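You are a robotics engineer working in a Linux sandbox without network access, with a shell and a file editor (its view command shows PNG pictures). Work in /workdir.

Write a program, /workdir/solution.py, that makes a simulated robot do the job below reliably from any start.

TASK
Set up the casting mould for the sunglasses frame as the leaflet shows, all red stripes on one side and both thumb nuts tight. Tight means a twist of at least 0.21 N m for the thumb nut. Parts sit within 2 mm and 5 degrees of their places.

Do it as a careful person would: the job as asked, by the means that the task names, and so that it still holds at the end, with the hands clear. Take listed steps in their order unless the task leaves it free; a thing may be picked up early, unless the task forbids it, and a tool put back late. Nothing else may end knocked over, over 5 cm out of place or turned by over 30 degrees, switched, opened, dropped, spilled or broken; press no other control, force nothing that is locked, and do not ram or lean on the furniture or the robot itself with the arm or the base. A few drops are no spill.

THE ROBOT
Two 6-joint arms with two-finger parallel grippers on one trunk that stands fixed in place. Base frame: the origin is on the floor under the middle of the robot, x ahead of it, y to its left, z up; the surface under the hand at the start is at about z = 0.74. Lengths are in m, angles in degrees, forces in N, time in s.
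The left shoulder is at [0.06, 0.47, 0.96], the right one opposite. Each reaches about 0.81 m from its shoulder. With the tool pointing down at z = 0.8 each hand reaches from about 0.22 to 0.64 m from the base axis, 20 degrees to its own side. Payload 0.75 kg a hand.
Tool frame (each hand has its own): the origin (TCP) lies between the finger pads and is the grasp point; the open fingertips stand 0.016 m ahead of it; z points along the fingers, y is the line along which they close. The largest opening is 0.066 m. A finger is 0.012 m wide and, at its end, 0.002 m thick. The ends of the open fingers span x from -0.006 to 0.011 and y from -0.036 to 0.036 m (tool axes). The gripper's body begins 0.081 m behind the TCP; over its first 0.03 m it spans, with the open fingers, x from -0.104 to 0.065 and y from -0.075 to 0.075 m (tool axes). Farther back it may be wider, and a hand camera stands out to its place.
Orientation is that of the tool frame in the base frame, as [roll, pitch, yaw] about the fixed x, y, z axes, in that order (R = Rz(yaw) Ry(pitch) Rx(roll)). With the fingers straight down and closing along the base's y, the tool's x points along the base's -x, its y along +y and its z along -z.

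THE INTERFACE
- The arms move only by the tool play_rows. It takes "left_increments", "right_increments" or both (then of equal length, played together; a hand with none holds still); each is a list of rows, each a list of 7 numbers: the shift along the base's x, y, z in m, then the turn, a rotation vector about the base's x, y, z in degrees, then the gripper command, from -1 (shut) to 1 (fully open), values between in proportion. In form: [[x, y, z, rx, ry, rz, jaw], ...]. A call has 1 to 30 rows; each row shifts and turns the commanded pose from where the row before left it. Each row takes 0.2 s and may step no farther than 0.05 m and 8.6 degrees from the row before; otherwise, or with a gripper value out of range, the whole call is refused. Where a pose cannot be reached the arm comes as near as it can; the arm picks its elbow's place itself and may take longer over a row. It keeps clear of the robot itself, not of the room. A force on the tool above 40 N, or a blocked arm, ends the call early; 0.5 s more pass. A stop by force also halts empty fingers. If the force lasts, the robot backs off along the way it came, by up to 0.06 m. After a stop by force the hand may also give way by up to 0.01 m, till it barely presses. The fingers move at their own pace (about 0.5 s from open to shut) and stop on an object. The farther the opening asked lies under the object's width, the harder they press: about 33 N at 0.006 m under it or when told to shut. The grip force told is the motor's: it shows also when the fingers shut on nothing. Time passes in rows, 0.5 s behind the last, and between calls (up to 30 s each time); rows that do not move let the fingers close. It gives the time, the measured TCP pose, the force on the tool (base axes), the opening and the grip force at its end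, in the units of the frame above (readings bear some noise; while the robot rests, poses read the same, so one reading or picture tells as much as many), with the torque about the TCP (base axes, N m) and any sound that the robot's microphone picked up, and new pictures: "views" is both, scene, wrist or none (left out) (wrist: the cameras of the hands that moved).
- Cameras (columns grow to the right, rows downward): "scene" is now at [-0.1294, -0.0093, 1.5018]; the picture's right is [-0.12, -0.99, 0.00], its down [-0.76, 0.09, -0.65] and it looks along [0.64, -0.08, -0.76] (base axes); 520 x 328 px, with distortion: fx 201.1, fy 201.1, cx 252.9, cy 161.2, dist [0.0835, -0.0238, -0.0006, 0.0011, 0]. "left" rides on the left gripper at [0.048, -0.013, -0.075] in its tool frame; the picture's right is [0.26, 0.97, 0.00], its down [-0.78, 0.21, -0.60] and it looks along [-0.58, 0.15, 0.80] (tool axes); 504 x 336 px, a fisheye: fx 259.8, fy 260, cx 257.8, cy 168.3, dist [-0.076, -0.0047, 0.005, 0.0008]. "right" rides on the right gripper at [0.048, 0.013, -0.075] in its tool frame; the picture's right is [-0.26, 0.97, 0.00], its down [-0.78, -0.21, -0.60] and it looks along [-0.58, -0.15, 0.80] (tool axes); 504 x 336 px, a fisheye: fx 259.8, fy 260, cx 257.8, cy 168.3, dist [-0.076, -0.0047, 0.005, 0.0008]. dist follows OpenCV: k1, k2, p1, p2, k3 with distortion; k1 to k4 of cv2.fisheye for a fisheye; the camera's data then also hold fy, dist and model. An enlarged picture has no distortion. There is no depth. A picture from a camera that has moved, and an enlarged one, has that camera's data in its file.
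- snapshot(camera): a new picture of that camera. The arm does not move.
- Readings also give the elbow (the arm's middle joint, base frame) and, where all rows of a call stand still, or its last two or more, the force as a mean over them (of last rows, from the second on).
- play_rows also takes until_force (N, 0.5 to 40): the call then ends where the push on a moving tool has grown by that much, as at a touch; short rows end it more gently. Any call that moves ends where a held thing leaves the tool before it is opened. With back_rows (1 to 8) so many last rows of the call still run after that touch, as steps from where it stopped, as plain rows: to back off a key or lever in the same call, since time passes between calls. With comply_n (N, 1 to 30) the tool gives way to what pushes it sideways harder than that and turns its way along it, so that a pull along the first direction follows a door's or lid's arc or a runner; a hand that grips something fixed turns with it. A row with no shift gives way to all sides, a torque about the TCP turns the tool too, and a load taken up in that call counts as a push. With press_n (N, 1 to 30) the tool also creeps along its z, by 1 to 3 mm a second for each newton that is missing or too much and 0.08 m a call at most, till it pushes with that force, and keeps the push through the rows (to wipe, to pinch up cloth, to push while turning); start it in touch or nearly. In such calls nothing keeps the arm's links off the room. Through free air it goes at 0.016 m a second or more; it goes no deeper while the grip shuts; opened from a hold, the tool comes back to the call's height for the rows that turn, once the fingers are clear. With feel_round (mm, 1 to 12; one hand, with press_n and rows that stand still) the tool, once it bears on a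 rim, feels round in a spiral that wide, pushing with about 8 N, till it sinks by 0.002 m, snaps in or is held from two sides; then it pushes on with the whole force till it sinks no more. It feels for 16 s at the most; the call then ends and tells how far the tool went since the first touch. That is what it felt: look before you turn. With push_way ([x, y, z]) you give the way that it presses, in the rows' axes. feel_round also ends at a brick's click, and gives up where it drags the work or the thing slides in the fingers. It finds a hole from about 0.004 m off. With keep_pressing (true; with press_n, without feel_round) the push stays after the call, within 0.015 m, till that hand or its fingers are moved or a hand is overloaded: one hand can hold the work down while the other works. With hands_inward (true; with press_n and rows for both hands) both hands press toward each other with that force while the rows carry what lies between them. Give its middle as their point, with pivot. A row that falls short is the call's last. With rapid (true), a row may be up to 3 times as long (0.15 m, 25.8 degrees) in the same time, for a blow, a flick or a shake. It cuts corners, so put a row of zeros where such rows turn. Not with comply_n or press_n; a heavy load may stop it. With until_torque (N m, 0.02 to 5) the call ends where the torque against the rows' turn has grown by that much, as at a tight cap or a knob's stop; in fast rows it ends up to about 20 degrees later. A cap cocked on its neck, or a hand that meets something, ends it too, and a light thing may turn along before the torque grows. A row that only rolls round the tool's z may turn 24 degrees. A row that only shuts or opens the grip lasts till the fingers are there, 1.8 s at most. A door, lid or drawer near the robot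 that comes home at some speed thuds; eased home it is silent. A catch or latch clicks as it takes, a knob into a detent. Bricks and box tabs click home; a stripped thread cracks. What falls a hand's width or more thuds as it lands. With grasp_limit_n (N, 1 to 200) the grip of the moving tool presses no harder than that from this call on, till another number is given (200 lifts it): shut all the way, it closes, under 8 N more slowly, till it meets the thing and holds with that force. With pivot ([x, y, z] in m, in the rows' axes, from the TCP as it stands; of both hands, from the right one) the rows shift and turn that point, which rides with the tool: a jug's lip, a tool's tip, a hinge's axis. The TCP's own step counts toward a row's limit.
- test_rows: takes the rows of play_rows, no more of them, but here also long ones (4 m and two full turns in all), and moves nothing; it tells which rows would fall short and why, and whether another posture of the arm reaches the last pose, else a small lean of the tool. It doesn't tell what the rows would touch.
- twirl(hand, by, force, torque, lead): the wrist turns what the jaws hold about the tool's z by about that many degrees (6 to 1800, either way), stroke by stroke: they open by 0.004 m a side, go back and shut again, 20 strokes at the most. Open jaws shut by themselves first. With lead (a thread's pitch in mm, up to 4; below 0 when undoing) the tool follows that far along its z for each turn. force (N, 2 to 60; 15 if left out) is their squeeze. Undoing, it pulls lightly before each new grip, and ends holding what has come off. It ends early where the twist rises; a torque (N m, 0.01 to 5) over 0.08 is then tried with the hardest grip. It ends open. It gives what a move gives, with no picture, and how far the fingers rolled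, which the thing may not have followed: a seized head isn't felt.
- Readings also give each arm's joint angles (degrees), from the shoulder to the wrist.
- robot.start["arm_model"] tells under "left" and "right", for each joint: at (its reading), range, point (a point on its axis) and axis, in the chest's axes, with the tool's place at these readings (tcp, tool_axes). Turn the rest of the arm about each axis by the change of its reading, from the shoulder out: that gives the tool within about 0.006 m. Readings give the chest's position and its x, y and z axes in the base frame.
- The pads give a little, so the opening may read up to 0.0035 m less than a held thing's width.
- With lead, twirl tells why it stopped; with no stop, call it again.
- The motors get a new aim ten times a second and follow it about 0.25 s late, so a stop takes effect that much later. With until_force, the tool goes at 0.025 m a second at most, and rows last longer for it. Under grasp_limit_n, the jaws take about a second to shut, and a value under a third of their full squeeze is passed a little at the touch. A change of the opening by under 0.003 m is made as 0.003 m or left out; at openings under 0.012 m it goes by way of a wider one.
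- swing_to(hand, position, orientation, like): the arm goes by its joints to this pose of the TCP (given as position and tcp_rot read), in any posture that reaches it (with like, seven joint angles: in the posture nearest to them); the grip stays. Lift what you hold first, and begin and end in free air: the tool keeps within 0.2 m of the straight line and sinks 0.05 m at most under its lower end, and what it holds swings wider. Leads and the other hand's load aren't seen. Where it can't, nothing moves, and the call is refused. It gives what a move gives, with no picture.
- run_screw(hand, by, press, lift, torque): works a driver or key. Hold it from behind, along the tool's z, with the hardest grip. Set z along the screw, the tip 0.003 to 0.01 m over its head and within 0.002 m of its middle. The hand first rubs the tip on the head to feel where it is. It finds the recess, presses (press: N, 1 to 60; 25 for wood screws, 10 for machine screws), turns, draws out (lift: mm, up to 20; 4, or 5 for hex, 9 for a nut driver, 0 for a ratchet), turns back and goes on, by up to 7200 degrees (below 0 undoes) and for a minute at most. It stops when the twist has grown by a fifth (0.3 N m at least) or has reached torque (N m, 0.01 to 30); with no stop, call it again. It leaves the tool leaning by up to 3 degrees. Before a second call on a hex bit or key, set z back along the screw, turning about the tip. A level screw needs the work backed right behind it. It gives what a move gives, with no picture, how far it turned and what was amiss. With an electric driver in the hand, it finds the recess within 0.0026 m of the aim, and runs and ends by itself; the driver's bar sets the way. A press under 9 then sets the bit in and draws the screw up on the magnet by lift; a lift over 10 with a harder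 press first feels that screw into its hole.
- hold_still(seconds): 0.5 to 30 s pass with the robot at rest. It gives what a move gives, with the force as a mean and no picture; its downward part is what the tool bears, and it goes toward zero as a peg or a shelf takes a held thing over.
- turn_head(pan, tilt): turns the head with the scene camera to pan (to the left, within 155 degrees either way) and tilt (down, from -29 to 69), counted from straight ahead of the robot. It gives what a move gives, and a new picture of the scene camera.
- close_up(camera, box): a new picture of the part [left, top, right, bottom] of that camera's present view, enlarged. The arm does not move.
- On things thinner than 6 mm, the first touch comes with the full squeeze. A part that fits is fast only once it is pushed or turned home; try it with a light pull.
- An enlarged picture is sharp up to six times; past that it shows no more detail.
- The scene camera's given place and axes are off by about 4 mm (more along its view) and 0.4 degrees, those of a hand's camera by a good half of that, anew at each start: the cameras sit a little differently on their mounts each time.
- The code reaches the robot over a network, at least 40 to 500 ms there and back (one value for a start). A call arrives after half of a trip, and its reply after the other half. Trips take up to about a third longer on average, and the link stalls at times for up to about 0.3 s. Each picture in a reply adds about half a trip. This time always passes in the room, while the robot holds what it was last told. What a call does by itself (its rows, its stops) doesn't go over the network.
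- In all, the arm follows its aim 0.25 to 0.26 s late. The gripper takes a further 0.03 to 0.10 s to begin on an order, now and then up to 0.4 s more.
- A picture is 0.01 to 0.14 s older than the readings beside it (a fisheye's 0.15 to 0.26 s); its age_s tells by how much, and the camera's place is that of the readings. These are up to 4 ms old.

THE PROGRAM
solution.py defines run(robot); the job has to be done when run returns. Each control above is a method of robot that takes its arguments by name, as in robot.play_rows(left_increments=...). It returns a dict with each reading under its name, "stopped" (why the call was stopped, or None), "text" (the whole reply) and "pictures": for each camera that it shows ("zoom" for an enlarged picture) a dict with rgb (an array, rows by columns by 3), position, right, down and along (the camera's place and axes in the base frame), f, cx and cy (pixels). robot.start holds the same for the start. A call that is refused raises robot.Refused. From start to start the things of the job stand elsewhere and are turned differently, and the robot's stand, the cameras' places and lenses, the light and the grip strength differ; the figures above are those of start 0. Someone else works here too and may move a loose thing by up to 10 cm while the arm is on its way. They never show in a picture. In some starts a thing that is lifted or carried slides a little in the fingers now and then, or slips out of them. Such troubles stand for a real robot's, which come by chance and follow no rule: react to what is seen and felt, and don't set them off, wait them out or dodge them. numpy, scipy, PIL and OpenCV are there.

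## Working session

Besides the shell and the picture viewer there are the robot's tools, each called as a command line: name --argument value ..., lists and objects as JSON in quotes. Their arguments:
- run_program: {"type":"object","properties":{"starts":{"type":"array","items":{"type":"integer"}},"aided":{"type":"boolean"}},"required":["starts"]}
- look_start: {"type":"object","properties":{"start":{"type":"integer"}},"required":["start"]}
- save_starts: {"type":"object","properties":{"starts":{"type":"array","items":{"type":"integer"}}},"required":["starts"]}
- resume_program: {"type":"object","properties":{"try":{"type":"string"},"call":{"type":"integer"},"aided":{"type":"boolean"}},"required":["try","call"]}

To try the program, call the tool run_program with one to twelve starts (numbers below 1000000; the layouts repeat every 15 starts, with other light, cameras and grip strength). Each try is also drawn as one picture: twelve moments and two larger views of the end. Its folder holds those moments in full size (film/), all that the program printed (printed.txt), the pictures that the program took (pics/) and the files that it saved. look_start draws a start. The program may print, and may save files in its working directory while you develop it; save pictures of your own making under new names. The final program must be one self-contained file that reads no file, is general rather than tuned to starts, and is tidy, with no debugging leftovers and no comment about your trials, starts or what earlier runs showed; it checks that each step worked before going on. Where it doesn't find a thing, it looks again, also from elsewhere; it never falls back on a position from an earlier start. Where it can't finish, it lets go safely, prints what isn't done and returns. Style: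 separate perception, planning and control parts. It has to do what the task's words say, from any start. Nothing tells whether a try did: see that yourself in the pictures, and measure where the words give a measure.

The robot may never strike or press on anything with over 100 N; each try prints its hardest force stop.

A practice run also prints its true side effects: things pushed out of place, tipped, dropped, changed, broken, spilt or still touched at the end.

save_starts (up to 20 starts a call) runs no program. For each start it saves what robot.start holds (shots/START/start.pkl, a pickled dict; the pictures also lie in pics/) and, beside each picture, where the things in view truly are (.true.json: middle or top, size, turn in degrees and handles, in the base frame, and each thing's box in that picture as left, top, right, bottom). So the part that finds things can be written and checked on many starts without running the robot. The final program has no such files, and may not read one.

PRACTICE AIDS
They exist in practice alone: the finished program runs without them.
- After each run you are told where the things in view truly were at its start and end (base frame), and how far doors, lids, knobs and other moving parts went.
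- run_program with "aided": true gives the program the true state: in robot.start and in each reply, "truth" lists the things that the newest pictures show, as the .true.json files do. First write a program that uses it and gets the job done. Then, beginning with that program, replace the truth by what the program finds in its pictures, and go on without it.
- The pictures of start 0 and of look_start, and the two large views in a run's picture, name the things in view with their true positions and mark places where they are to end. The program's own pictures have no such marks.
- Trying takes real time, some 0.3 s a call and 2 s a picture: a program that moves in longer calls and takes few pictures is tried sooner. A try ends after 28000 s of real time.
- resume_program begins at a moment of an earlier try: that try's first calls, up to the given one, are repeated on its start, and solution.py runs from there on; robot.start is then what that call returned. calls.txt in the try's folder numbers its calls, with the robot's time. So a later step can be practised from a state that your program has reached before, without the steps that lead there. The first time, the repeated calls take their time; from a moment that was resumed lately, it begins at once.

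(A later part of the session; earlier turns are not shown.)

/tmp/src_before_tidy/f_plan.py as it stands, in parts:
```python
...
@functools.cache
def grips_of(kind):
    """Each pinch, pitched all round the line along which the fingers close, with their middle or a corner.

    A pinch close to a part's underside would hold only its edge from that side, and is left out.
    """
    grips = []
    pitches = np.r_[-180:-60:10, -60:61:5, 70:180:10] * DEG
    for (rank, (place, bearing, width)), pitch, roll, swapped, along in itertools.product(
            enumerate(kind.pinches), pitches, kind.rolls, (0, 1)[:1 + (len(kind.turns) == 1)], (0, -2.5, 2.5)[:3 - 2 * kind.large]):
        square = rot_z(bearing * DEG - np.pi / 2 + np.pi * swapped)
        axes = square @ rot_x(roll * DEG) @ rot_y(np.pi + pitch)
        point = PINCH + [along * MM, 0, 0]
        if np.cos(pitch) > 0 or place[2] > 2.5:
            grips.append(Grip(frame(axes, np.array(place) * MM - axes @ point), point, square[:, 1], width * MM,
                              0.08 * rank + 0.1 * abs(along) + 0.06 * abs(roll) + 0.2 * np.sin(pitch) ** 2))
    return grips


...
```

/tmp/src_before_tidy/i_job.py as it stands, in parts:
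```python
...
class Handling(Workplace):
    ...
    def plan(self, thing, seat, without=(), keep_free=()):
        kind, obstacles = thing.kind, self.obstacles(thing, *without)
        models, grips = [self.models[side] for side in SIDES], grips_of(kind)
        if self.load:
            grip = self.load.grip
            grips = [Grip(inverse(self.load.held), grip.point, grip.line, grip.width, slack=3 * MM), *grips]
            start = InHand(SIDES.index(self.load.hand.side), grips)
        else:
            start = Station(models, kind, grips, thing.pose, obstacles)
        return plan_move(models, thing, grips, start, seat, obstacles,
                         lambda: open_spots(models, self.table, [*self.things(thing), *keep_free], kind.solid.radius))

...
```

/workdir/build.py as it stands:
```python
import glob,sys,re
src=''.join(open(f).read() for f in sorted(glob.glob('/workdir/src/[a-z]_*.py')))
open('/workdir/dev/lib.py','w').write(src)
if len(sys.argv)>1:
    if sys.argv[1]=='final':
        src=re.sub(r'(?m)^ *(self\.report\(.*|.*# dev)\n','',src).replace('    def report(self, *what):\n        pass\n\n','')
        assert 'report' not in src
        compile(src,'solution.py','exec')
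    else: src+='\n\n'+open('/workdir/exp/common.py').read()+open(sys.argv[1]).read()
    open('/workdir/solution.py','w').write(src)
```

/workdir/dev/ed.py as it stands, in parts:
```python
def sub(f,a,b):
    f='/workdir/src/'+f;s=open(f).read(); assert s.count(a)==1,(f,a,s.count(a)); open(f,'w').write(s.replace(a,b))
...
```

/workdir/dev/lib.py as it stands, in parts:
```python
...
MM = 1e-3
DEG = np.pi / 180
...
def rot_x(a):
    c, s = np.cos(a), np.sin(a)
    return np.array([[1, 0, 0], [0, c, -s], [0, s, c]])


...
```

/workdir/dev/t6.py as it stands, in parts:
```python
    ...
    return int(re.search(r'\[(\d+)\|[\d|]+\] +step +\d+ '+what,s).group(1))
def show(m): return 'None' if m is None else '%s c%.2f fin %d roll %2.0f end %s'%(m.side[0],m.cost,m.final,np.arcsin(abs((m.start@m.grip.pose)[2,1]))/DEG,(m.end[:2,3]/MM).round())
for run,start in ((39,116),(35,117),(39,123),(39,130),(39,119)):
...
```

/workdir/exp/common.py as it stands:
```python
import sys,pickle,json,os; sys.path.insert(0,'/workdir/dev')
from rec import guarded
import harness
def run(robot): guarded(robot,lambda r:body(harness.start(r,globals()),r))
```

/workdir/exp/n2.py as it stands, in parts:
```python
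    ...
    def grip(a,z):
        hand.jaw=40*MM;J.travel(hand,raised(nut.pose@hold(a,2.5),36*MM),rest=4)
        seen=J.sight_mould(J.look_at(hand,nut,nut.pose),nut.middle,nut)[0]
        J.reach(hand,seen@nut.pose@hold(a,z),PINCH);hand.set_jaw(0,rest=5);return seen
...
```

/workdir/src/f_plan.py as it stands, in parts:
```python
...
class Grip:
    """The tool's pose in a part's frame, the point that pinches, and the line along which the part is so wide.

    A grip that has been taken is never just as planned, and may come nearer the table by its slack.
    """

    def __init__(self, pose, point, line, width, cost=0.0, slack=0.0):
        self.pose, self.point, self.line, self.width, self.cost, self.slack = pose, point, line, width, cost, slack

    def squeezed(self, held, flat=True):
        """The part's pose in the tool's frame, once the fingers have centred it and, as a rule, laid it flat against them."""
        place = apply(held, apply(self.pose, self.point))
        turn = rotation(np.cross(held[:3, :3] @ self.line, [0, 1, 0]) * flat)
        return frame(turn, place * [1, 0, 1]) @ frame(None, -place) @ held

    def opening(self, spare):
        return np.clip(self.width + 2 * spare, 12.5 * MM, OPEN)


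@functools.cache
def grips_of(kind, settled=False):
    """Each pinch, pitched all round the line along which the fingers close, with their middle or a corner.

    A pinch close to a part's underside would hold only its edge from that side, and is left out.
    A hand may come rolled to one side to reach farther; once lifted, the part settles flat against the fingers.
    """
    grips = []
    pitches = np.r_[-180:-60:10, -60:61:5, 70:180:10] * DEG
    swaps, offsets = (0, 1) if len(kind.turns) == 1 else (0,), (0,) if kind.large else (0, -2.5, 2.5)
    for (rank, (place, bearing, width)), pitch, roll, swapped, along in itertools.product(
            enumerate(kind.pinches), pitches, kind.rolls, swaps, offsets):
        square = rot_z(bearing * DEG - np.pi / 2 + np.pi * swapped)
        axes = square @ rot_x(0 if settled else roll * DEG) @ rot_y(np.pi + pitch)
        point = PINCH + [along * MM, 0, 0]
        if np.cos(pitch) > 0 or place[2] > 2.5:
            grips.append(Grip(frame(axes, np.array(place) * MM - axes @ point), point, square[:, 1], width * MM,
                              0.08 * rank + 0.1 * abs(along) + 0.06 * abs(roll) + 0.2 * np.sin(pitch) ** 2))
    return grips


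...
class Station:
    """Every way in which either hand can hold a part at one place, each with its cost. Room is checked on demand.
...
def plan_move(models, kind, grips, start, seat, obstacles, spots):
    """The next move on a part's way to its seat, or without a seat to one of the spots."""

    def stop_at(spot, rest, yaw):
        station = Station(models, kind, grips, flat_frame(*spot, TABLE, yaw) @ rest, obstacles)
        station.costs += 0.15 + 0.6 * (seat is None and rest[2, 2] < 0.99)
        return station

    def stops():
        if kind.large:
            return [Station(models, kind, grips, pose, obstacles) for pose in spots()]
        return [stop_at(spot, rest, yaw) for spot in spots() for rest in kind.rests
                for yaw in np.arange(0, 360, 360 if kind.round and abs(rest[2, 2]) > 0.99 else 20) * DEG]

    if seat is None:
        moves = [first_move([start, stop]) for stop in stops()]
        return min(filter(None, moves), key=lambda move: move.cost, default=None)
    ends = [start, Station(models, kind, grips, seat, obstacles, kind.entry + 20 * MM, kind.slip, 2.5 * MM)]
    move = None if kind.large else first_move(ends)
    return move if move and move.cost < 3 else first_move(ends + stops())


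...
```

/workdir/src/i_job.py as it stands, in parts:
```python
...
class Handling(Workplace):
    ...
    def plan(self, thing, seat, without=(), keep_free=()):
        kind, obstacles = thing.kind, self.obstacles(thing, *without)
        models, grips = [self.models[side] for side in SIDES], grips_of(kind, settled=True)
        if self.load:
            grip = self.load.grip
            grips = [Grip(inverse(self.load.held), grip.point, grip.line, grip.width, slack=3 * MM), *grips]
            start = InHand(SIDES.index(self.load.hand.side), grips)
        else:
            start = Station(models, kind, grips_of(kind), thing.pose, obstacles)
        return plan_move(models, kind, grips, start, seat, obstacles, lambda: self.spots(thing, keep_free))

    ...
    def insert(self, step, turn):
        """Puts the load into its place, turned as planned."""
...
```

```bash
cd /workdir && cat src/g_control.py && cat src/d_vision.py
```

```text
# ======================================================================================
# Control
# ======================================================================================

class Hand:
    """Moves one arm to true poses, making up for the sag and friction of its joints.

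    A joint sticks until its aim leads it by a certain play, which grows with the load that it bears.
    """

    SAG = np.array([0, 0.18, 0.1, 0.3, 0.3, 0]) * DEG
    PLAY = np.array([0.12, 0.55, 0.36, 0.1, 0.11, 0.15]) * DEG
    PLAY_BY_LOAD = np.array([0, 0.065, 0, 0, 0, 0]) * DEG
    IDLE_LEAD = np.array([0.7, 0.75, 0, 0.7, 0.7, 0.7])

    def __init__(self, robot, model):
        self.robot, self.model, self.side = robot, model, model.side
        self.jaw = OPEN
        self.read(robot.start)
        self.command = raised(model.forward(self.q), 7 * MM)

    @property
    def pose(self):
        return self.model.true_pose(self.q)

    def read(self, reply):
        axes = Rotation.from_euler("xyz", reply[self.side + "_tcp_rot"], degrees=True).as_matrix()
        self.q = self.model.backward(frame(axes, reply[self.side + "_position"]))
        self.width = reply[self.side + "_width"]
        self.force = np.array(reply[self.side + "_contact_force"])  # dev
        self.torque = np.array(reply[self.side + "_ft_torque"])

    def band(self, q):
        """The aim at which the joints rest here without friction, and their play to either side of it."""
        load = self.model.load(q)
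        return q - self.SAG * load, self.PLAY + self.PLAY_BY_LOAD * np.abs(load)

    def play(self, commands, rest=0, **options):
        """Runs through commanded poses, a row each, and tells why it was stopped, if it was."""
        rows, jaw = [], 2 * self.jaw / OPEN - 1
        for command in commands:
            shift = command[:3, 3] - self.command[:3, 3]
            turn = rotation_vector(command[:3, :3] @ self.command[:3, :3].T) / DEG
            parts = int(max(np.linalg.norm(shift) / 0.049, np.linalg.norm(turn) / 8.5)) + 1
            rows += [[*(shift / parts), *(turn / parts), jaw]] * parts
            self.command = command
        rows += [[0.0] * 6 + [jaw]] * rest
        for first in range(0, len(rows), 30):
            reply = self.robot.play_rows(**{self.side + "_increments": rows[first:first + 30]}, **options)
            self.read(reply)
            if reply["stopped"] or "out of reach" in reply["text"]:
                self.command = self.model.forward(self.q)
                if not (reply["stopped"] and "until_torque" in options):
                    raise Trouble("the %s arm was stopped: %s" % (self.side, reply["stopped"] or "out of reach"))
                return reply["stopped"]
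        return None

    def follow(self, path, rest=0, free=True, **options):
        """Runs through joint angles, a row each. Where a joint turns back, its play is taken up first."""
        start = last = self.q
        middle, play = self.band(last)
        lead = (self.model.backward(self.command) - middle) / play
        gentle = np.abs(np.diff([start, *path], axis=0)).max() < 2 * DEG
        travels, aims = np.ptp([start, *path], axis=0) > 0.03 * DEG, []
        idle = self.IDLE_LEAD + np.eye(6)[ELBOW] * (0 if free else 9)
        for q in path:
            wanted = np.where(travels & (np.abs(q - last) > 0.002 * DEG), np.sign(q - last), np.clip(lead, -idle, idle))
            if gentle and (np.abs(wanted - lead) * play).max() > 0.5 * DEG:
                aims += [middle + play * (lead + (wanted - lead) * share) for share in (0.55, 0.9)]
            last, lead = q, wanted
            middle, play = self.band(q)
            aims.append(middle + play * lead)
        stopped = self.play([self.model.forward(aim) for aim in aims], rest, **options)
        if free and not stopped:
            self.learn(aims[-1], lead, self.q - start)
        return stopped

    def learn(self, aim, lead, moved):
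        """Corrects the belief about the commanded pose by where the joints came to rest in free air."""
        middle, play = self.band(self.q)
        slid = (moved * lead >= 0) & (np.abs(moved) > np.where(np.abs(lead) == 1, 0.04, 0.12) * DEG)
        aim = np.where(slid, (aim + middle + play * np.sign(moved)) / 2, np.clip(aim, middle - play, middle + play))
        self.command = self.model.forward(aim)

    def sweep(self, *goals, rest=0):
        """Goes by the joints through these joint angles."""
        path = [self.q]
        for goal in goals:
            ends = [self.model.forward(q)[:3, 3] for q in (path[-1], goal)]
            count = int(max(np.abs(goal - path[-1]).max() / (7 * DEG), np.linalg.norm(ends[1] - ends[0]) / 0.035)) + 2
            shares = np.linspace(0, 1, count + 1)[1:]
            path += list(path[-1] + np.outer((shares + (1 - np.cos(np.pi * shares)) / 2) / 2, goal - path[-1]))
        return self.follow(path[1:], rest)

    def glide(self, goal, step=5 * MM, rest=0, free=True):
        """Goes on a straight line to a true pose."""
        return self.follow(self.model.joints_for(np.array(between(self.pose, goal, step))), rest, free)

    def error(self, goal, point):
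        """How far a point that rides with the tool is from where it should be, and how far the tool is turned."""
        return np.r_[apply(self.pose, point) - apply(goal, point), rotation_vector(self.pose[:3, :3] @ goal[:3, :3].T)]

    def poised(self, goal, point, offset):
        """A pose off the goal from which the elbow need not move to get there."""
        return self.model.true_pose(self.model.posture(shifted(goal, offset), point, self.model.joints_for(goal), [ELBOW]))

    def nudge(self, goal, point, rest=1, free=True):
        """A short, slow move with the elbow still. The shoulder does not turn back for a small error of height.

        Where something holds the point up, the wrist would push it outward; so it aims inward when it may touch.
        """
        error, arm = self.error(goal, point), apply(goal, point) - self.model.shoulder
        if not free:
            goal = shifted(goal, 0.4 * max(error[2], 0) * arm[2] * arm * [1, 1, 0] / (arm[:2] @ arm[:2]))
        target = self.model.posture(goal, point, self.q, [ELBOW, SHOULDER][:1 + (-3 * MM < error[2] < 0.8 * MM)])
        count = int(np.linalg.norm(error[:3]) / (1.5 * MM)) + 1
        return self.follow(np.linspace(self.q, target, count + 1)[1:], rest, free)

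    def settle(self, goal, point, tolerance, free=True):
        """Nudges until the point is over its goal."""
        for _ in range(6):
            self.nudge(goal, point, free=free)
            error = self.error(goal, point)
            if np.hypot(*error[:2]) < tolerance and error[2] < 1.5 * MM:
                break

    def bear(self, goals, point, force):
        """Pushes down with this force while the light joints lead the point through the goals, and stops pushing."""
        points, axes, tool = self.model.chain(self.q)
        push = -force * self.SAG * np.cross(axes, apply(tool, point) - points)[:, 2]
        before, last, aims = self.model.backward(self.command), self.q, []
        for goal in goals:
            q = self.model.posture(goal, point, self.q, [ELBOW, SHOULDER])
            middle, play = self.band(q)
            aim = middle + play * (np.clip((q - last) / (0.03 * DEG), -1, 1) + np.eye(6)[SHOULDER])
            last, aim[ELBOW] = q, before[ELBOW]
            aims.append(aim + push)
        count = int(force / 4) + 3
        aims = [*np.linspace(before, aims[0], count)[1:-1], *aims, aims[-1], *np.linspace(aims[-1], aims[-1] - push, count)[:-1]]
        self.play([self.model.forward(aim) for aim in [*aims, aim]])

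    def roll(self, goal, point, rows):
        """Turns to a pose by the wrist alone. Gives the twist that is then read, the joints' friction included."""
        self.follow(np.linspace(self.q, self.model.posture(goal, point, self.q, [0, SHOULDER, ELBOW]), rows + 1)[1:], 0, False)
        return self.torque[2]

    def ease(self):
        """Stops pushing."""
        middle, play = self.band(self.q)
        self.play([self.model.forward(np.clip(self.model.backward(self.command), middle - 0.8 * play, middle + 0.8 * play))], 1)

    def set_jaw(self, width, rest=1, **options):
        self.jaw = float(np.clip(width, 0, OPEN))
        return self.play([], rest, **options)


# ======================================================================================
# Perception
# ======================================================================================

class Picture:
    """One picture with its lens, its camera's pose and whatever of the hand stands in it."""

    def __init__(self, data, pose, blockers=()):
        self.data, self.pose, self.blockers = data, pose, list(blockers)
        self.rgb = cv2.GaussianBlur(data["rgb"].astype(np.float32), (0, 0), 0.7)
        self.size = np.array(self.rgb.shape[1::-1])
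        self.focal = np.array([data["f"], data.get("fy", data["f"])])
        self.centre = np.array([data["cx"], data["cy"]])

    @property
    def eye(self):
        return self.pose[:3, 3]

    def tints(self):
        """Redness, blueness and brightness, as logarithms, and whether the red is burnt out."""
        logs, burnt = np.log(self.rgb + 8), np.clip((self.rgb[..., 0] - 244) / 8, 0, 1)
        return np.dstack([logs[..., 0] - logs[..., 1], logs[..., 2] - logs[..., 1], logs.mean(2), burnt])

    def free_of(self, bodies):
        """One where none of the bodies stands in the picture, else zero."""
        free = np.ones(self.size[::-1], np.float32)
        for solid, pose in bodies:
            for piece in solid.pieces:
                corners = apply(pose, piece)
                depth = (corners - self.eye) @ self.pose[:3, 2] - 0.02
                ahead, behind = corners[depth > 0], corners[depth <= 0]
                share = depth[depth > 0, None, None] / (depth[depth > 0, None, None] - depth[depth <= 0, None])
                cut = (ahead[:, None] + share * (behind - ahead[:, None])).reshape(-1, 3)
                if len(ahead):
                    cv2.fillConvexPoly(free, cv2.convexHull(self.pixels(np.r_[ahead, cut]).astype(np.int32)), 0)
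        return cv2.erode(free, np.ones((7, 7)))

    def grain(self):
        """The direction of the edges, as a doubled angle, weighted by how clear they are."""
        across, down = (cv2.Sobel(self.rgb, cv2.CV_32F, *order, scale=1 / 8) for order in ((1, 0), (0, 1)))
        doubled = np.dstack([(across ** 2 - down ** 2).sum(2), 2 * (across * down).sum(2)])
        return doubled / ((across ** 2 + down ** 2).sum(2, keepdims=True) + 25)

    def pixels(self, points):
        local = (points - self.eye) @ self.pose[:3, :3]
        xy, z = local[..., :2], local[..., 2:]
        k = self.data.get("dist")
        if self.data.get("model") == "fisheye":
            r = np.linalg.norm(xy, axis=-1, keepdims=True) + 1e-12
            angle = np.minimum(np.arctan2(r, z), 1.5)
            xy = xy / r * angle * np.polyval([k[3], k[2], k[1], k[0], 1], angle ** 2)
        else:
            xy = xy / np.maximum(z, 1e-4)
            if k is not None:
                r2 = np.minimum((xy ** 2).sum(-1, keepdims=True), 3.0)
                xy = (xy * (np.polyval([k[4], k[1], k[0], 1], r2) + 2 * (xy @ [k[3], k[2]])[..., None])
                      + r2 * [k[3], k[2]])
        return self.centre + self.focal * xy

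    def inside(self, pixels, border=3):
        return ((pixels > border) & (pixels < self.size - 1 - border)).all(-1)

    def blocked(self, points, others=()):
        """Which points are hidden by the hand or by other bodies."""
        hidden = np.zeros(len(points), bool)
        for bodies, margin in ((self.blockers, 1.2 * MM), (others, -0.25 * MM)):
            for solid, pose in bodies:
                back = inverse(pose)
                hidden |= solid.hides(apply(back, points), apply(back, self.eye), margin)
        return hidden

    def sample(self, image, pixels):
        flat = pixels.reshape(-1, 2).astype(np.float32)
        padded = np.resize(flat, (len(flat) // 1024 + 1, 1024, 2))
        values = cv2.remap(image, padded, None, cv2.INTER_LINEAR, borderMode=cv2.BORDER_REPLICATE)
        return values.reshape(-1, *image.shape[2:])[:len(flat)].reshape(pixels.shape[:-1] + image.shape[2:])

    def edge_points(self, bodies, others=(), apart=0.0):
        """The bodies' edge points that show, with their pixels and their normals in the picture."""
        points, ways = [], []
        for k, (solid, pose) in enumerate(bodies):
            eye = apply(inverse(pose), self.eye)
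            seen = solid.seen_edges(eye)
            pitch = solid.spacing * MM * self.focal[0] / np.linalg.norm(eye - solid.middle)
            seen = seen[::max(1, int(apart / pitch))]
            world = apply(pose, solid.points[seen])
            keep = np.flatnonzero(self.inside(self.pixels(world)))
            keep = keep[~self.blocked(world[keep], [*bodies[:k], *bodies[k + 1:], *others])]
            points.append(world[keep])
            ways.append(solid.ways[seen[keep]] @ pose[:3, :3].T)
        points = np.concatenate(points)
        pixels = self.pixels(points)
        along = unit(self.pixels(points + 1e-4 * np.concatenate(ways)) - pixels)
        return points, pixels, along[:, ::-1] * [-1, 1]

    def steps_across(self, pixels, normals, reach):
        """The steps in colour along each normal: how far off each one lies and how strong it is."""
        ticks = np.arange(-reach - 2, reach + 3)
        lines = pixels[:, None] + ticks[:, None] * normals[:, None]
        aside = normals[:, None, ::-1] * [-1, 1]
        profile = self.sample(self.rgb, np.stack([lines - aside, lines, lines + aside])).mean(0)
        slope = np.linalg.norm(profile[:, 2:] - profile[:, :-2], axis=-1) / 2
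        before, at, after = slope[:, :-2], slope[:, 1:-1], slope[:, 2:]
        peak = (at >= before) & (at > after) & (at > 1.5)
        offsets = ticks[2:-2] + 0.5 * (before - after) / np.minimum(before - 2 * at + after, -1e-6)
        return offsets * peak, np.minimum(at, 12) * peak


class Match:
    """How a body lies on the edges in pictures: the motion that brought it there and how well it fits."""

    def __init__(self, motion, information, support, count):
        self.motion, self.information, self.support, self.count = motion, information, support, count


def align(pictures, bodies, anchor, spread, reaches, others=(), local=np.eye(4)):
    """The rigid motion of the bodies, from a first guess on, that lays their edges on those in the pictures.

    `spread` is how far they may be off, along and about the axes of `anchor`.
    `reaches` are the distances in pixels within which edges are sought, round by round.
    """
    prior = np.diag(1 / np.square(spread))
    for reach in reaches:
        now = anchor @ local
        moved = [(solid, now @ inverse(anchor) @ pose) for solid, pose in bodies]
        rows = []
        for picture in pictures:
            points, pixels, normals = picture.edge_points(moved, others, apart=max(3, reach / 2))
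            if len(points):
                probes = picture.pixels(points[:, None] + 1e-5 * now[:3, :3].T) - pixels[:, None]
                slide = (probes * normals[:, None]).sum(-1) / 1e-5
                turn = np.cross(apply(inverse(now), points), slide)
                rows.append((np.c_[slide, turn], *picture.steps_across(pixels, normals, reach)))
        if not rows:
            return Match(np.eye(4), np.zeros((6, 6)), 0.0, 0)
        jacobian, offsets, strengths = map(np.concatenate, zip(*rows))
        step = np.zeros(6)
        for sigma in np.geomspace(reach / 1.5, max(reach / 6, 0.7), 7):
            weights = strengths * np.exp(-0.5 * ((offsets - (jacobian @ step)[:, None]) / sigma) ** 2)
            total = weights.sum(1)
            targets, trust = (weights * offsets).sum(1) / (total + 1e-9), total / (total + 2)
            weighted = jacobian.T * trust / (4 * sigma ** 2)
            information = weighted @ jacobian
            step = np.linalg.solve(information + prior, weighted @ targets - prior @ to_twist(local))
        local = local @ from_twist(step)
    return Match(anchor @ local @ inverse(anchor), information, trust.mean(), len(trust))


def distinct(twists, merit, apart, count):
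    """The best few twists that lie apart from each other."""
    chosen = []
    while len(chosen) < count and np.isfinite(merit).any():
        chosen.append(twists[merit.argmax()])
        merit = np.where((np.abs(twists - chosen[-1]) < apart).all(1), -np.inf, merit)
    return np.array(chosen)


def scan(picture, bodies, anchor, spread, others):
    """A few rough guesses at the bodies' motion, from a random search over the whole spread."""
    points, pixels, normals = picture.edge_points(bodies, others, apart=5)
    if len(points) < 8:
        return []
    some = np.linspace(0, len(points) - 1, min(len(points), 160)).astype(int)
    points, doubled = apply(inverse(anchor), points[some]), normals[some] @ [1, 1j]
    doubled = np.c_[(doubled ** 2).real, (doubled ** 2).imag]
    levers = np.abs(picture.pixels(apply(anchor @ from_twist(np.diag(spread)), points)) - pixels[some]).mean((1, 2))
    chance = np.random.default_rng(0)
    twists, blur = chance.normal(size=(1500, 6)) * spread, max(levers.max() / 3, 1.5)
    while True:
        tried = picture.pixels(apply(anchor @ from_twist(twists), points))
        grain = picture.sample(cv2.GaussianBlur(picture.grain, (0, 0), blur), tried)
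        merit = (grain * doubled).sum(2).mean(1)
        step = spread * np.minimum(blur / (levers + 1e-9), 0.6)
        best = distinct(twists, merit * np.exp(-0.01 * ((twists / spread) ** 2).sum(1)), spread * 2 * blur / (levers + 1e-9), 6)
        if blur < 2.2:
            return list(from_twist(best[:4]))
        twists, blur = np.r_[best, np.repeat(best, 120, 0) + chance.normal(size=(120 * len(best), 6)) * step], blur / 2


def fit(pictures, bodies, anchor, spread, others=()):
    """The best match of the bodies within the spread; the first picture guides the search."""
    guesses = [np.eye(4)] + scan(pictures[0], bodies, anchor, spread, others)
    matches = [align(pictures, bodies, anchor, spread, (9, 5, 3), others, guess) for guess in guesses]
    most = max(match.count for match in matches) + 1
    return max(matches, key=lambda match: match.support * (match.count / most) ** 0.3
               - 0.002 * np.sum((to_twist(inverse(anchor) @ match.motion @ anchor) / spread) ** 2))


class Sighting:
    """Where a fixed body was seen to lie in a camera's frame, and how sure that is."""

    def __init__(self, camera, joints, target, picture, anchor, match):
        self.camera, self.joints, self.target = camera, joints, target
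        self.anchor = inverse(target.pose) @ anchor
        self.seen = inverse(picture.pose) @ match.motion @ anchor
        loose = np.diag([1 / 0.05 ** 2] * 3 + [1 / 0.3 ** 2] * 3)
        scatter = np.diag([(0.2 * MM) ** 2] * 3 + [(0.08 * DEG) ** 2] * 3)
        self.whiten = np.linalg.inv(np.linalg.cholesky(np.linalg.inv(match.information + loose) + scatter))


class Calibration:
    """Finds the errors of the joint readings and camera mounts, and the places of the fixed bodies."""

    ARM_SPREAD = np.r_[np.array([1.2, 1.2, 1.2, 3, 3, 3]) * DEG, [0.6 * MM] * 3, [0.25 * DEG] * 3]
    HEAD_SPREAD = np.r_[[6 * MM] * 3, [0.5 * DEG] * 3]

    def __init__(self, models):
        self.models = models
        self.head_errors = np.zeros(6)
        self.sightings = []

    def camera_pose(self, camera, joints):
        """The true pose of a hand's camera at these joint readings, or of the head's at this given pose."""
        if camera == "scene":
            return joints @ from_twist(self.head_errors)
        return self.models[camera].true_pose(joints) @ self.models[camera].mount

    def misfit(self, sighting):
        expected = inverse(self.camera_pose(sighting.camera, sighting.joints)) @ sighting.target.pose
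        return sighting.whiten @ to_twist(inverse(sighting.seen) @ expected @ sighting.anchor)

    def find_mount(self, picture, width):
        """Sets a hand's camera on its mount by where it sees the fingertips."""
        model = self.models[picture.camera]
        match = align([Picture(picture.data, model.given_mount)], hand_bodies(np.eye(4), width, None, FINGERTIP),
                      frame(None, PINCH), np.r_[[4 * MM] * 3, [0.05 * DEG] * 3], (16, 10, 6, 3))
        return (inverse(match.motion) @ model.given_mount)[:3, 3]

    def sight(self, picture, targets, others, doubt):
        """Notes where the picture shows the fixed bodies; its camera may be off by the doubt."""
        picture.pose = self.camera_pose(picture.camera, picture.joints)
        bodies = [thing.body for thing in targets + others]
        picture.pose = inverse(fit([picture], bodies, picture.pose, np.repeat([0.15 * doubt, doubt], 3)).motion) @ picture.pose
        for target in targets:
            anchor = raised(target.pose, 13 * MM)
            match = align([picture], [target.body], anchor, np.repeat([5 * MM, DEG], 3), (4, 2),
                          [thing.body for thing in targets + others if thing is not target])
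            if match.count > 40 and match.support > 0.5:
                self.sightings.append(Sighting(picture.camera, picture.joints, target, picture, anchor, match))

    def solve(self):
        targets = list(dict.fromkeys(sighting.target for sighting in self.sightings))
        spread = np.r_[self.ARM_SPREAD, self.ARM_SPREAD, self.HEAD_SPREAD]
        state = np.r_[self.models["right"].errors, self.models["left"].errors, self.head_errors,
                      [v for target in targets for v in (*target.pose[:2, 3], yaw_of(target.pose))]]
        columns = {"right": range(12), "left": range(12, 24), "scene": range(24, 30)}

        def adopt(x):
            self.models["right"].errors, self.models["left"].errors = x[:12], x[12:24]
            self.head_errors = x[24:30]
            for target, (px, py, yaw) in zip(targets, x[30:].reshape(-1, 3)):
                target.pose = flat_frame(px, py, target.pose[2, 3], yaw)

        jacobians = np.zeros((len(self.sightings), 6, len(state)))
        for turn in range(6):
            adopt(state)
            misfits = np.array([self.misfit(sighting) for sighting in self.sightings])
            for column in range(len(state)) if turn in (0, 3) else ():
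                adopt(state + 1e-6 * (np.arange(len(state)) == column))
                for k, sighting in enumerate(self.sightings):
                    if column in columns[sighting.camera] or (column - 30) // 3 == targets.index(sighting.target):
                        jacobians[k, :, column] = (self.misfit(sighting) - misfits[k]) / 1e-6
            trust = 1 / np.sqrt(1 + (misfits ** 2).sum(1) / 12) ** (0.5 if turn < 2 else 1)
            rows = np.vstack([np.concatenate(jacobians * trust[:, None, None]), np.eye(30, len(state)) / spread[:, None]])
            wanted = -np.r_[(misfits * trust[:, None]).ravel(), state[:30] / spread]
            state = state + np.linalg.lstsq(rows, wanted, rcond=None)[0]
        adopt(state)


class Cameras:
    """Takes pictures and gives them their true camera poses."""

    def __init__(self, robot, hands, calibration):
        self.robot, self.hands, self.calibration = robot, hands, calibration
        self.latest = dict(robot.start["pictures"])

    def picture(self, camera, data, width=None):
        if camera == "scene":
            joints = camera_frame(data)
            blockers = [body for hand in self.hands.values() for body in hand_bodies(hand.pose, hand.width)]
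        else:
            hand = self.hands[camera]
            joints = hand.model.joints_at(data)
            blockers = hand_bodies(hand.model.true_pose(joints), width or hand.width)
        picture = Picture(data, self.calibration.camera_pose(camera, joints), blockers)
        picture.camera, picture.joints = camera, joints
        return picture

    def wide(self, camera):
        self.latest[camera] = self.robot.snapshot(camera=camera)["pictures"][camera]
        return self.picture(camera, self.latest[camera])

    def close(self, camera, points, border=6):
        """An enlarged picture that holds these points."""
        if camera == "scene":
            pose = self.calibration.camera_pose(camera, camera_frame(self.latest[camera]))
        else:
            pose = self.calibration.camera_pose(camera, self.hands[camera].q)
        lens = Picture(self.latest[camera], pose)
        pixels = lens.pixels(np.atleast_2d(points)).clip(0, lens.size)
        shape = lens.size / lens.size[0] if camera == "scene" else np.ones(2)
        half = np.minimum(max(((np.ptp(pixels, axis=0) / 2 + border) / shape).max(), 36) * shape, lens.size / 2)
        middle = np.clip((pixels.min(0) + pixels.max(0)) / 2, half, lens.size - half)
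        corners = [int(round(v)) for v in (*(middle - half), *(middle + half))]
        return self.picture(camera, self.robot.close_up(camera=camera, box=corners)["pictures"]["zoom"])
```

```bash
cd /workdir && cat > /tmp/e1.py <<'EOF'
import sys;sys.path.insert(0,'/workdir/dev')
from ed import *
sub('f_plan.py','''    A grip that has been taken is never just as planned, and may come nearer the table by its slack.
    """

    def __init__(self, pose, point, line, width, cost=0.0, slack=0.0):
        self.pose, self.point, self.line, self.width, self.cost, self.slack = pose, point, line, width, cost, slack
''','''    Only a square grip holds a part surely enough to fit it into the mould.
    A grip that has been taken is never just as planned, and may come nearer the table by its slack.
    """

    def __init__(self, pose, point, line, width, is_square, cost=0.0, slack=0.0):
        self.pose, self.point, self.line, self.width = pose, point, line, width
        self.is_square, self.cost, self.slack = is_square, cost, slack
''')
sub('f_plan.py','def grips_of(kind, settled=False):','def grips_of(kind):')
sub('f_plan.py','    A hand may come rolled to one side to reach farther; once lifted, the part settles flat against the fingers.\n','    A hand may come rolled to one side to reach farther.\n')
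sub('f_plan.py','rot_x(0 if settled else roll * DEG)','rot_x(roll * DEG)')
sub('f_plan.py','''square[:, 1], width * MM,
''','''square[:, 1], width * MM, roll == 0,
''')
sub('f_plan.py','''kind.slip, 2.5 * MM)]
''','''kind.slip, 2.5 * MM)]
    ends[1].costs[:, [not grip.is_square for grip in grips]] = np.inf
''')
sub('i_job.py','grips_of(kind, settled=True)','grips_of(kind)')
sub('i_job.py','grip.width, slack=3 * MM)','grip.width, grip.is_square, slack=3 * MM)')
sub('i_job.py','Station(models, kind, grips_of(kind), thing.pose, obstacles)','Station(models, kind, grips, thing.pose, obstacles)')
EOF
python3 /tmp/e1.py && python3 build.py && cd dev && cat st.py && sed -i 's/^for run,start in .*/for run,start in ((39,116),(35,117),(39,123),(41,210),(41,221),(41,237),(41,213)):/; s/for what in (.*/for what in ("clamp bar",):/' t6.py && sed -i "s/roll %2.0f end %s'%(m.side\[0\],m.cost,m.final,/lean %2.0f roll %2.0f end %s'%(m.side[0],m.cost,m.final,np.arccos(-(m.start@m.grip.pose)[2,2])\/DEG,/" t6.py && python3 t6.py
```

```text
import sys,glob,numpy as np,types,cv2
sys.path.insert(0,'/workdir/dev')
np.set_printoptions(precision=2,suppress=True,linewidth=200)
G={'__name__':'lib'};exec(compile(open('/workdir/dev/lib.py').read(),'/workdir/dev/lib.py','exec'),G)
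import harness
class R:
    class Refused(Exception): pass
def state(run,start,n=None):
    fs=sorted(glob.glob(f'/workdir/runs/{run:03d}_start{start}/state_*.pk'))
    f=fs[-1] if n is None else [x for x in fs if int(x[-7:-3])<=n][-1]
    return harness.loader(G,R(),f)
globals().update({k:v for k,v in G.items() if not k.startswith('__')})
class Done(BaseException): pass
def replay(run,start,n,until):
    """Job from the state at call n whose robot gives the logged replies up to call `until`"""
    from ed import calls
    L=calls(run,start)
    class Rp(R):
        k=n
        def __getattr__(s,name):
            def f(**kw):
                s.k+=1
                if s.k>until: raise Done()
                c=L[s.k];assert c['name']==name,(s.k,name,c['name']);r=dict(c['r'])
                if r.get('pictures'): r['pictures']={k:{**p,'rgb':cv2.imdecode(p['rgb'],1)} for k,p in r['pictures'].items()}
                return r
            return f
    return harness.loader(G,Rp(),f'/workdir/runs/{run:03d}_start{start}/state_{n:04d}.pk')
116 clamp [428. -91.] 0.1s l c4.78 fin 0 lean 21 roll 19 end [570. 198.] | >l c1.86 fin 0 lean 10 roll  0 end [476. 226.] | l c1.24 fin 1 lean 35 roll  1 end [428. -91.] | >l c0.93 fin 1 lean 35 roll  0 end [428. -91.]
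116 clamp [436. -95.] 0.1s l c4.98 fin 0 lean 21 roll 19 end [476. 226.] | >l c2.00 fin 0 lean 10 roll  0 end [476. 226.] | l c1.38 fin 1 lean 40 roll  1 end [436. -95.] | >l c0.99 fin 1 lean 40 roll  0 end [436. -95.]
116 clamp [ 453. -104.] 0.1s l c5.56 fin 0 lean 21 roll 19 end [476. 226.] | >l c2.58 fin 0 lean 10 roll  0 end [476. 226.] | l c1.96 fin 1 lean 50 roll  1 end [ 453. -104.] | >l c1.39 fin 1 lean 50 roll  0 end [ 453. -104.]
117 clamp [419. -94.] 0.1s l c5.39 fin 0 lean 27 roll 25 end [594. 214.] | >l c1.74 fin 0 lean 10 roll  1 end [499. 233.] | l c1.12 fin 1 lean 35 roll  0 end [419. -94.] | >l c0.82 fin 1 lean 35 roll  0 end [419. -94.]
117 clamp [427. -98.] 0.1s l c5.57 fin 0 lean 27 roll 25 end [594. 214.] | >l c1.89 fin 0 lean 10 roll  1 end [499. 233.] | l c1.28 fin 1 lean 40 roll  0 end [427. -98.] | >l c0.88 fin 1 lean 40 roll  0 end [427. -98.]
117 clamp [ 444. -107.] 0.1s l c6.26 fin 0 lean 27 roll 25 end [594. 214.] | >l c2.31 fin 0 lean 10 roll  1 end [499. 233.] | l c1.69 fin 1 lean 45 roll  0 end [ 444. -107.] | >l c1.21 fin 1 lean 45 roll  0 end [ 444. -107.]
123 clamp [462. -45.] 0.1s l c4.26 fin 0 lean 27 roll 18 end [604. 233.] | >l c1.73 fin 0 lean 20 roll  0 end [604. 233.] | l c1.05 fin 1 lean 30 roll  0 end [462. -45.] | >l c0.84 fin 1 lean 30 roll  0 end [462. -45.]
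123 clamp [470. -49.] 0.1s l c4.38 fin 0 lean 27 roll 18 end [604. 233.] | >l c1.86 fin 0 lean 20 roll  0 end [604. 233.] | l c1.17 fin 1 lean 35 roll  0 end [470. -49.] | >l c0.88 fin 1 lean 35 roll  0 end [470. -49.]
123 clamp [487. -58.] 0.1s l c4.90 fin 0 lean 27 roll 18 end [604. 233.] | >l c2.37 fin 0 lean 20 roll  0 end [604. 233.] | l c1.69 fin 1 lean 45 roll  0 end [487. -58.] | >l c1.17 fin 1 lean 45 roll  0 end [487. -58.]
210 clamp [400. -45.] 0.0s l c1.70 fin 1 lean 15 roll  0 end [400. -45.] | >l c0.69 fin 1 lean 15 roll  0 end [400. -45.]
210 clamp [408. -49.] 0.0s l c1.73 fin 1 lean 20 roll  0 end [408. -49.] | >l c0.67 fin 1 lean 20 roll  0 end [408. -49.]
210 clamp [425. -57.] 0.0s l c1.95 fin 1 lean 25 roll  0 end [425. -57.] | >l c0.73 fin 1 lean 25 roll  0 end [425. -57.]
221 clamp [415. -92.] 0.1s l c4.33 fin 0 lean 21 roll 19 end [570. 199.] | >l c1.74 fin 0 lean 10 roll  0 end [476. 226.] | l c1.12 fin 1 lean 35 roll  0 end [415. -92.] | >l c0.80 fin 1 lean 35 roll  0 end [415. -92.]
221 clamp [423. -96.] 0.1s l c4.47 fin 0 lean 21 roll 19 end [570. 199.] | >l c1.87 fin 0 lean 10 roll  0 end [476. 226.] | l c1.25 fin 1 lean 35 roll  0 end [423. -96.] | >l c0.94 fin 1 lean 35 roll  0 end [423. -96.]
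221 clamp [ 440. -105.] 0.1s l c5.03 fin 0 lean 21 roll 19 end [476. 226.] | >l c2.26 fin 0 lean 10 roll  0 end [476. 226.] | l c1.64 fin 1 lean 45 roll  0 end [ 440. -105.] | >l c1.16 fin 1 lean 45 roll  0 end [ 440. -105.]
237 clamp [414. -92.] 0.1s l c5.12 fin 0 lean 26 roll 25 end [594. 216.] | >l c1.69 fin 0 lean  5 roll  1 end [498. 234.] | l c1.09 fin 1 lean 35 roll  0 end [414. -92.] | >l c0.78 fin 1 lean 35 roll  0 end [414. -92.]
237 clamp [422. -96.] 0.1s l c5.24 fin 0 lean 26 roll 25 end [594. 216.] | >l c1.79 fin 0 lean  5 roll  1 end [498. 234.] | l c1.19 fin 1 lean 35 roll  0 end [422. -96.] | >l c0.88 fin 1 lean 35 roll  0 end [422. -96.]
237 clamp [ 439. -104.] 0.1s l c5.79 fin 0 lean 26 roll 25 end [594. 216.] | >l c2.18 fin 0 lean  5 roll  1 end [498. 234.] | l c1.57 fin 1 lean 45 roll  0 end [ 439. -104.] | >l c1.09 fin 1 lean 45 roll  0 end [ 439. -104.]
213 clamp [463. -42.] 0.1s l c4.22 fin 0 lean 27 roll 18 end [602. 233.] | >l c1.74 fin 0 lean 20 roll  0 end [602. 233.] | l c1.05 fin 1 lean 30 roll  0 end [463. -42.] | >l c0.84 fin 1 lean 30 roll  0 end [463. -42.]
213 clamp [471. -46.] 0.1s l c4.35 fin 0 lean 27 roll 18 end [602. 233.] | >l c1.87 fin 0 lean 20 roll  0 end [602. 233.] | l c1.17 fin 1 lean 35 roll  0 end [471. -46.] | >l c0.89 fin 1 lean 35 roll  0 end [471. -46.]
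213 clamp [488. -55.] 0.1s l c4.88 fin 0 lean 27 roll 18 end [602. 233.] | >l c2.40 fin 0 lean 20 roll  0 end [505. 234.] | l c1.72 fin 1 lean 45 roll  0 end [488. -55.] | >l c1.19 fin 1 lean 45 roll  0 end [488. -55.]
```

```bash
cd /workdir && cat build.py && cat dev/harness.py | head -150; cat exp/from.txt
```

```text
import glob,sys,re
src=''.join(open(f).read() for f in sorted(glob.glob('/workdir/src/[a-z]_*.py')))
open('/workdir/dev/lib.py','w').write(src)
if len(sys.argv)>1:
    if sys.argv[1]=='final':
        src=re.sub(r'(?m)^ *(self\.report\(.*|.*# dev)\n','',src).replace('    def report(self, *what):\n        pass\n\n','')
        assert 'report' not in src
        compile(src,'solution.py','exec')
    else: src+='\n\n'+open('/workdir/exp/common.py').read()+open(sys.argv[1]).read()
    open('/workdir/solution.py','w').write(src)
import traceback,pickle,json,sys,numpy as np,cv2,glob
def over(P,bodies,others=()):
    im=P.data['rgb'].copy();_,uv,_=P.edge_points(bodies,others)
    for u,v in uv: im[int(round(v)),int(round(u))]=(255,0,255)
    return im
def saver(G,r):
    names={id(v):k for k,v in G.items() if isinstance(v,G['Kind']) or isinstance(v,G['Solid']) or isinstance(v,type) and v.__module__==G['Job'].__module__}
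    names.update({id(v.solid):k+'.solid' for k,v in G.items() if isinstance(v,G['Kind'])})
    class P(pickle.Pickler):
        def persistent_id(s,o): return 'robot' if o is r else names.get(id(o))
    return P
def loader(G,r,path):
    class U(pickle.Unpickler):
        def persistent_load(s,k): return r if k=='robot' else G[k[:-6]].solid if k.endswith('.solid') else G[k]
    return U(open(path,'rb')).load()
def start(r,G):
    globals().update({k:G[k] for k in('MM','DEG','apply','inverse','to_twist','frame','rot_z','rotation_vector','Job','Hand','Thing','Move','Match')})
    P=saver(G,r)
    def save(J):
        pic=J.table.picture;pic.__dict__.pop('grain',None)
        P(open('state_%04d.pk'%r.n,'wb')).dump(J);r.note('STATE',r.n)
    Job.save=save
    def report(s,what,thing=None,*a):
        out=[]
        for x in a:
            if isinstance(x,Match): out.append('sup %.2f n %d'%(x.support,x.count))
            elif isinstance(x,Move):
                q=[s.models[x.side].joints_for(p@x.grip.pose)/DEG for p in(x.start,x.end)];lean=[np.arccos(np.clip(-(p@x.grip.pose)[2,2],-1,1))/DEG for p in(x.start,x.end)]
                out.append('%s cost %.2f w%.0f final %s lean %.0f>%.0f q %s end %s'%(x.side,x.cost,x.grip.width/MM,x.final,*lean,q[1].round(0),(x.end[:3,3]/MM).round(0)))
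            elif isinstance(x,np.ndarray) and x.shape==(6,): out.append('%s %s'%(x[:3]/MM,x[3:]/DEG))
            elif isinstance(x,Exception) and not isinstance(x,G['Trouble']): out.append('BUG %r %s'%(x,' < '.join('%s:%d'%(f.name,f.lineno) for f in traceback.extract_tb(x.__traceback__)[::-1])))
            else: out.append(str(x))
        r.note(' ',what,thing.kind.name if getattr(thing,'kind',None) else '',*out)
        if what in('step','stroke'): save(s)
        if what in('wrench','nut') and r.truth:
            if what=='wrench': r.snapshot(camera='left' if thing.step[1]<0 else 'right')
            r.note('YAW',*['%s %d'%(t['name'][:5],t['yaw']) for t in r.truth if t['name'][:5] in('cover','clamp') or 'nut' in t['name'] and t['centre'][2]>.79 and abs(t['centre'][1]-thing.middle[1])<.04])
        if what in('seat','nut') and r.truth: truth(r,s,thing.kind)
    G['Workplace'].report=report
    fit=G['fit']
    def fit_(pictures,bodies,anchor,spread,others=(),**k):
        m=fit(pictures,bodies,anchor,spread,others,**k);who=sys._getframe(1).f_code.co_name
        if who not in('sight','lay_flat','survey'):
            t=to_twist(inverse(anchor)@m.motion@anchor);r.note('     fit',who,'mm',t[:3]/MM,'deg',t[3:]/DEG,'sup %.2f n %d'%(m.support,m.count))
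            ims=[over(P,[(s,m.motion@p) for s,p in bodies],others) for P in pictures[:3]];r.show(who,np.hstack([np.pad(i,((0,504-len(i)),(0,0),(0,0))) for i in ims]))
        return m
    G['fit']=fit_;nu=Hand.nudge
    def nudge(s,goal,point,*a,**k):
        q0=s.q;o=nu(s,goal,point,*a,**k);e=s.error(goal,point)
        r.note('       nudge z%.1f'%(apply(goal,point)[2]/MM-740),'err',rot_z(-s.q[0])@e[:3]/MM,e[3:]/DEG,'dq',(s.q-q0)[:3]/DEG,'F',s.force.round(0),'w%.1f'%(s.width/MM))
        r.mark(goal=goal,point=point,q=s.q,aim=s.model.backward(s.command));return o
    Hand.nudge=nudge
    if r.start.get('time',0)>0.5:
        path=open('/workdir/exp/from.txt').read().strip();r.n=int(path[-7:-3]);J=loader(G,r,path);r.note('RESUMED',path);return J
    return Job(r)
def truth(r,J,kind=None):
    B=[t for t in r.truth or() if 'bolster' in t['name']]
    r.note('TRUTH',*['%s %s'%(t['name'][:7],np.round(np.array(t['centre'])*1e3).astype(int)) for t in r.truth or() if kind is None or kind.name.split()[-1] in t['name'] and abs(t['centre'][1]+.07)<.15 or 'bolster' in t['name']])
```

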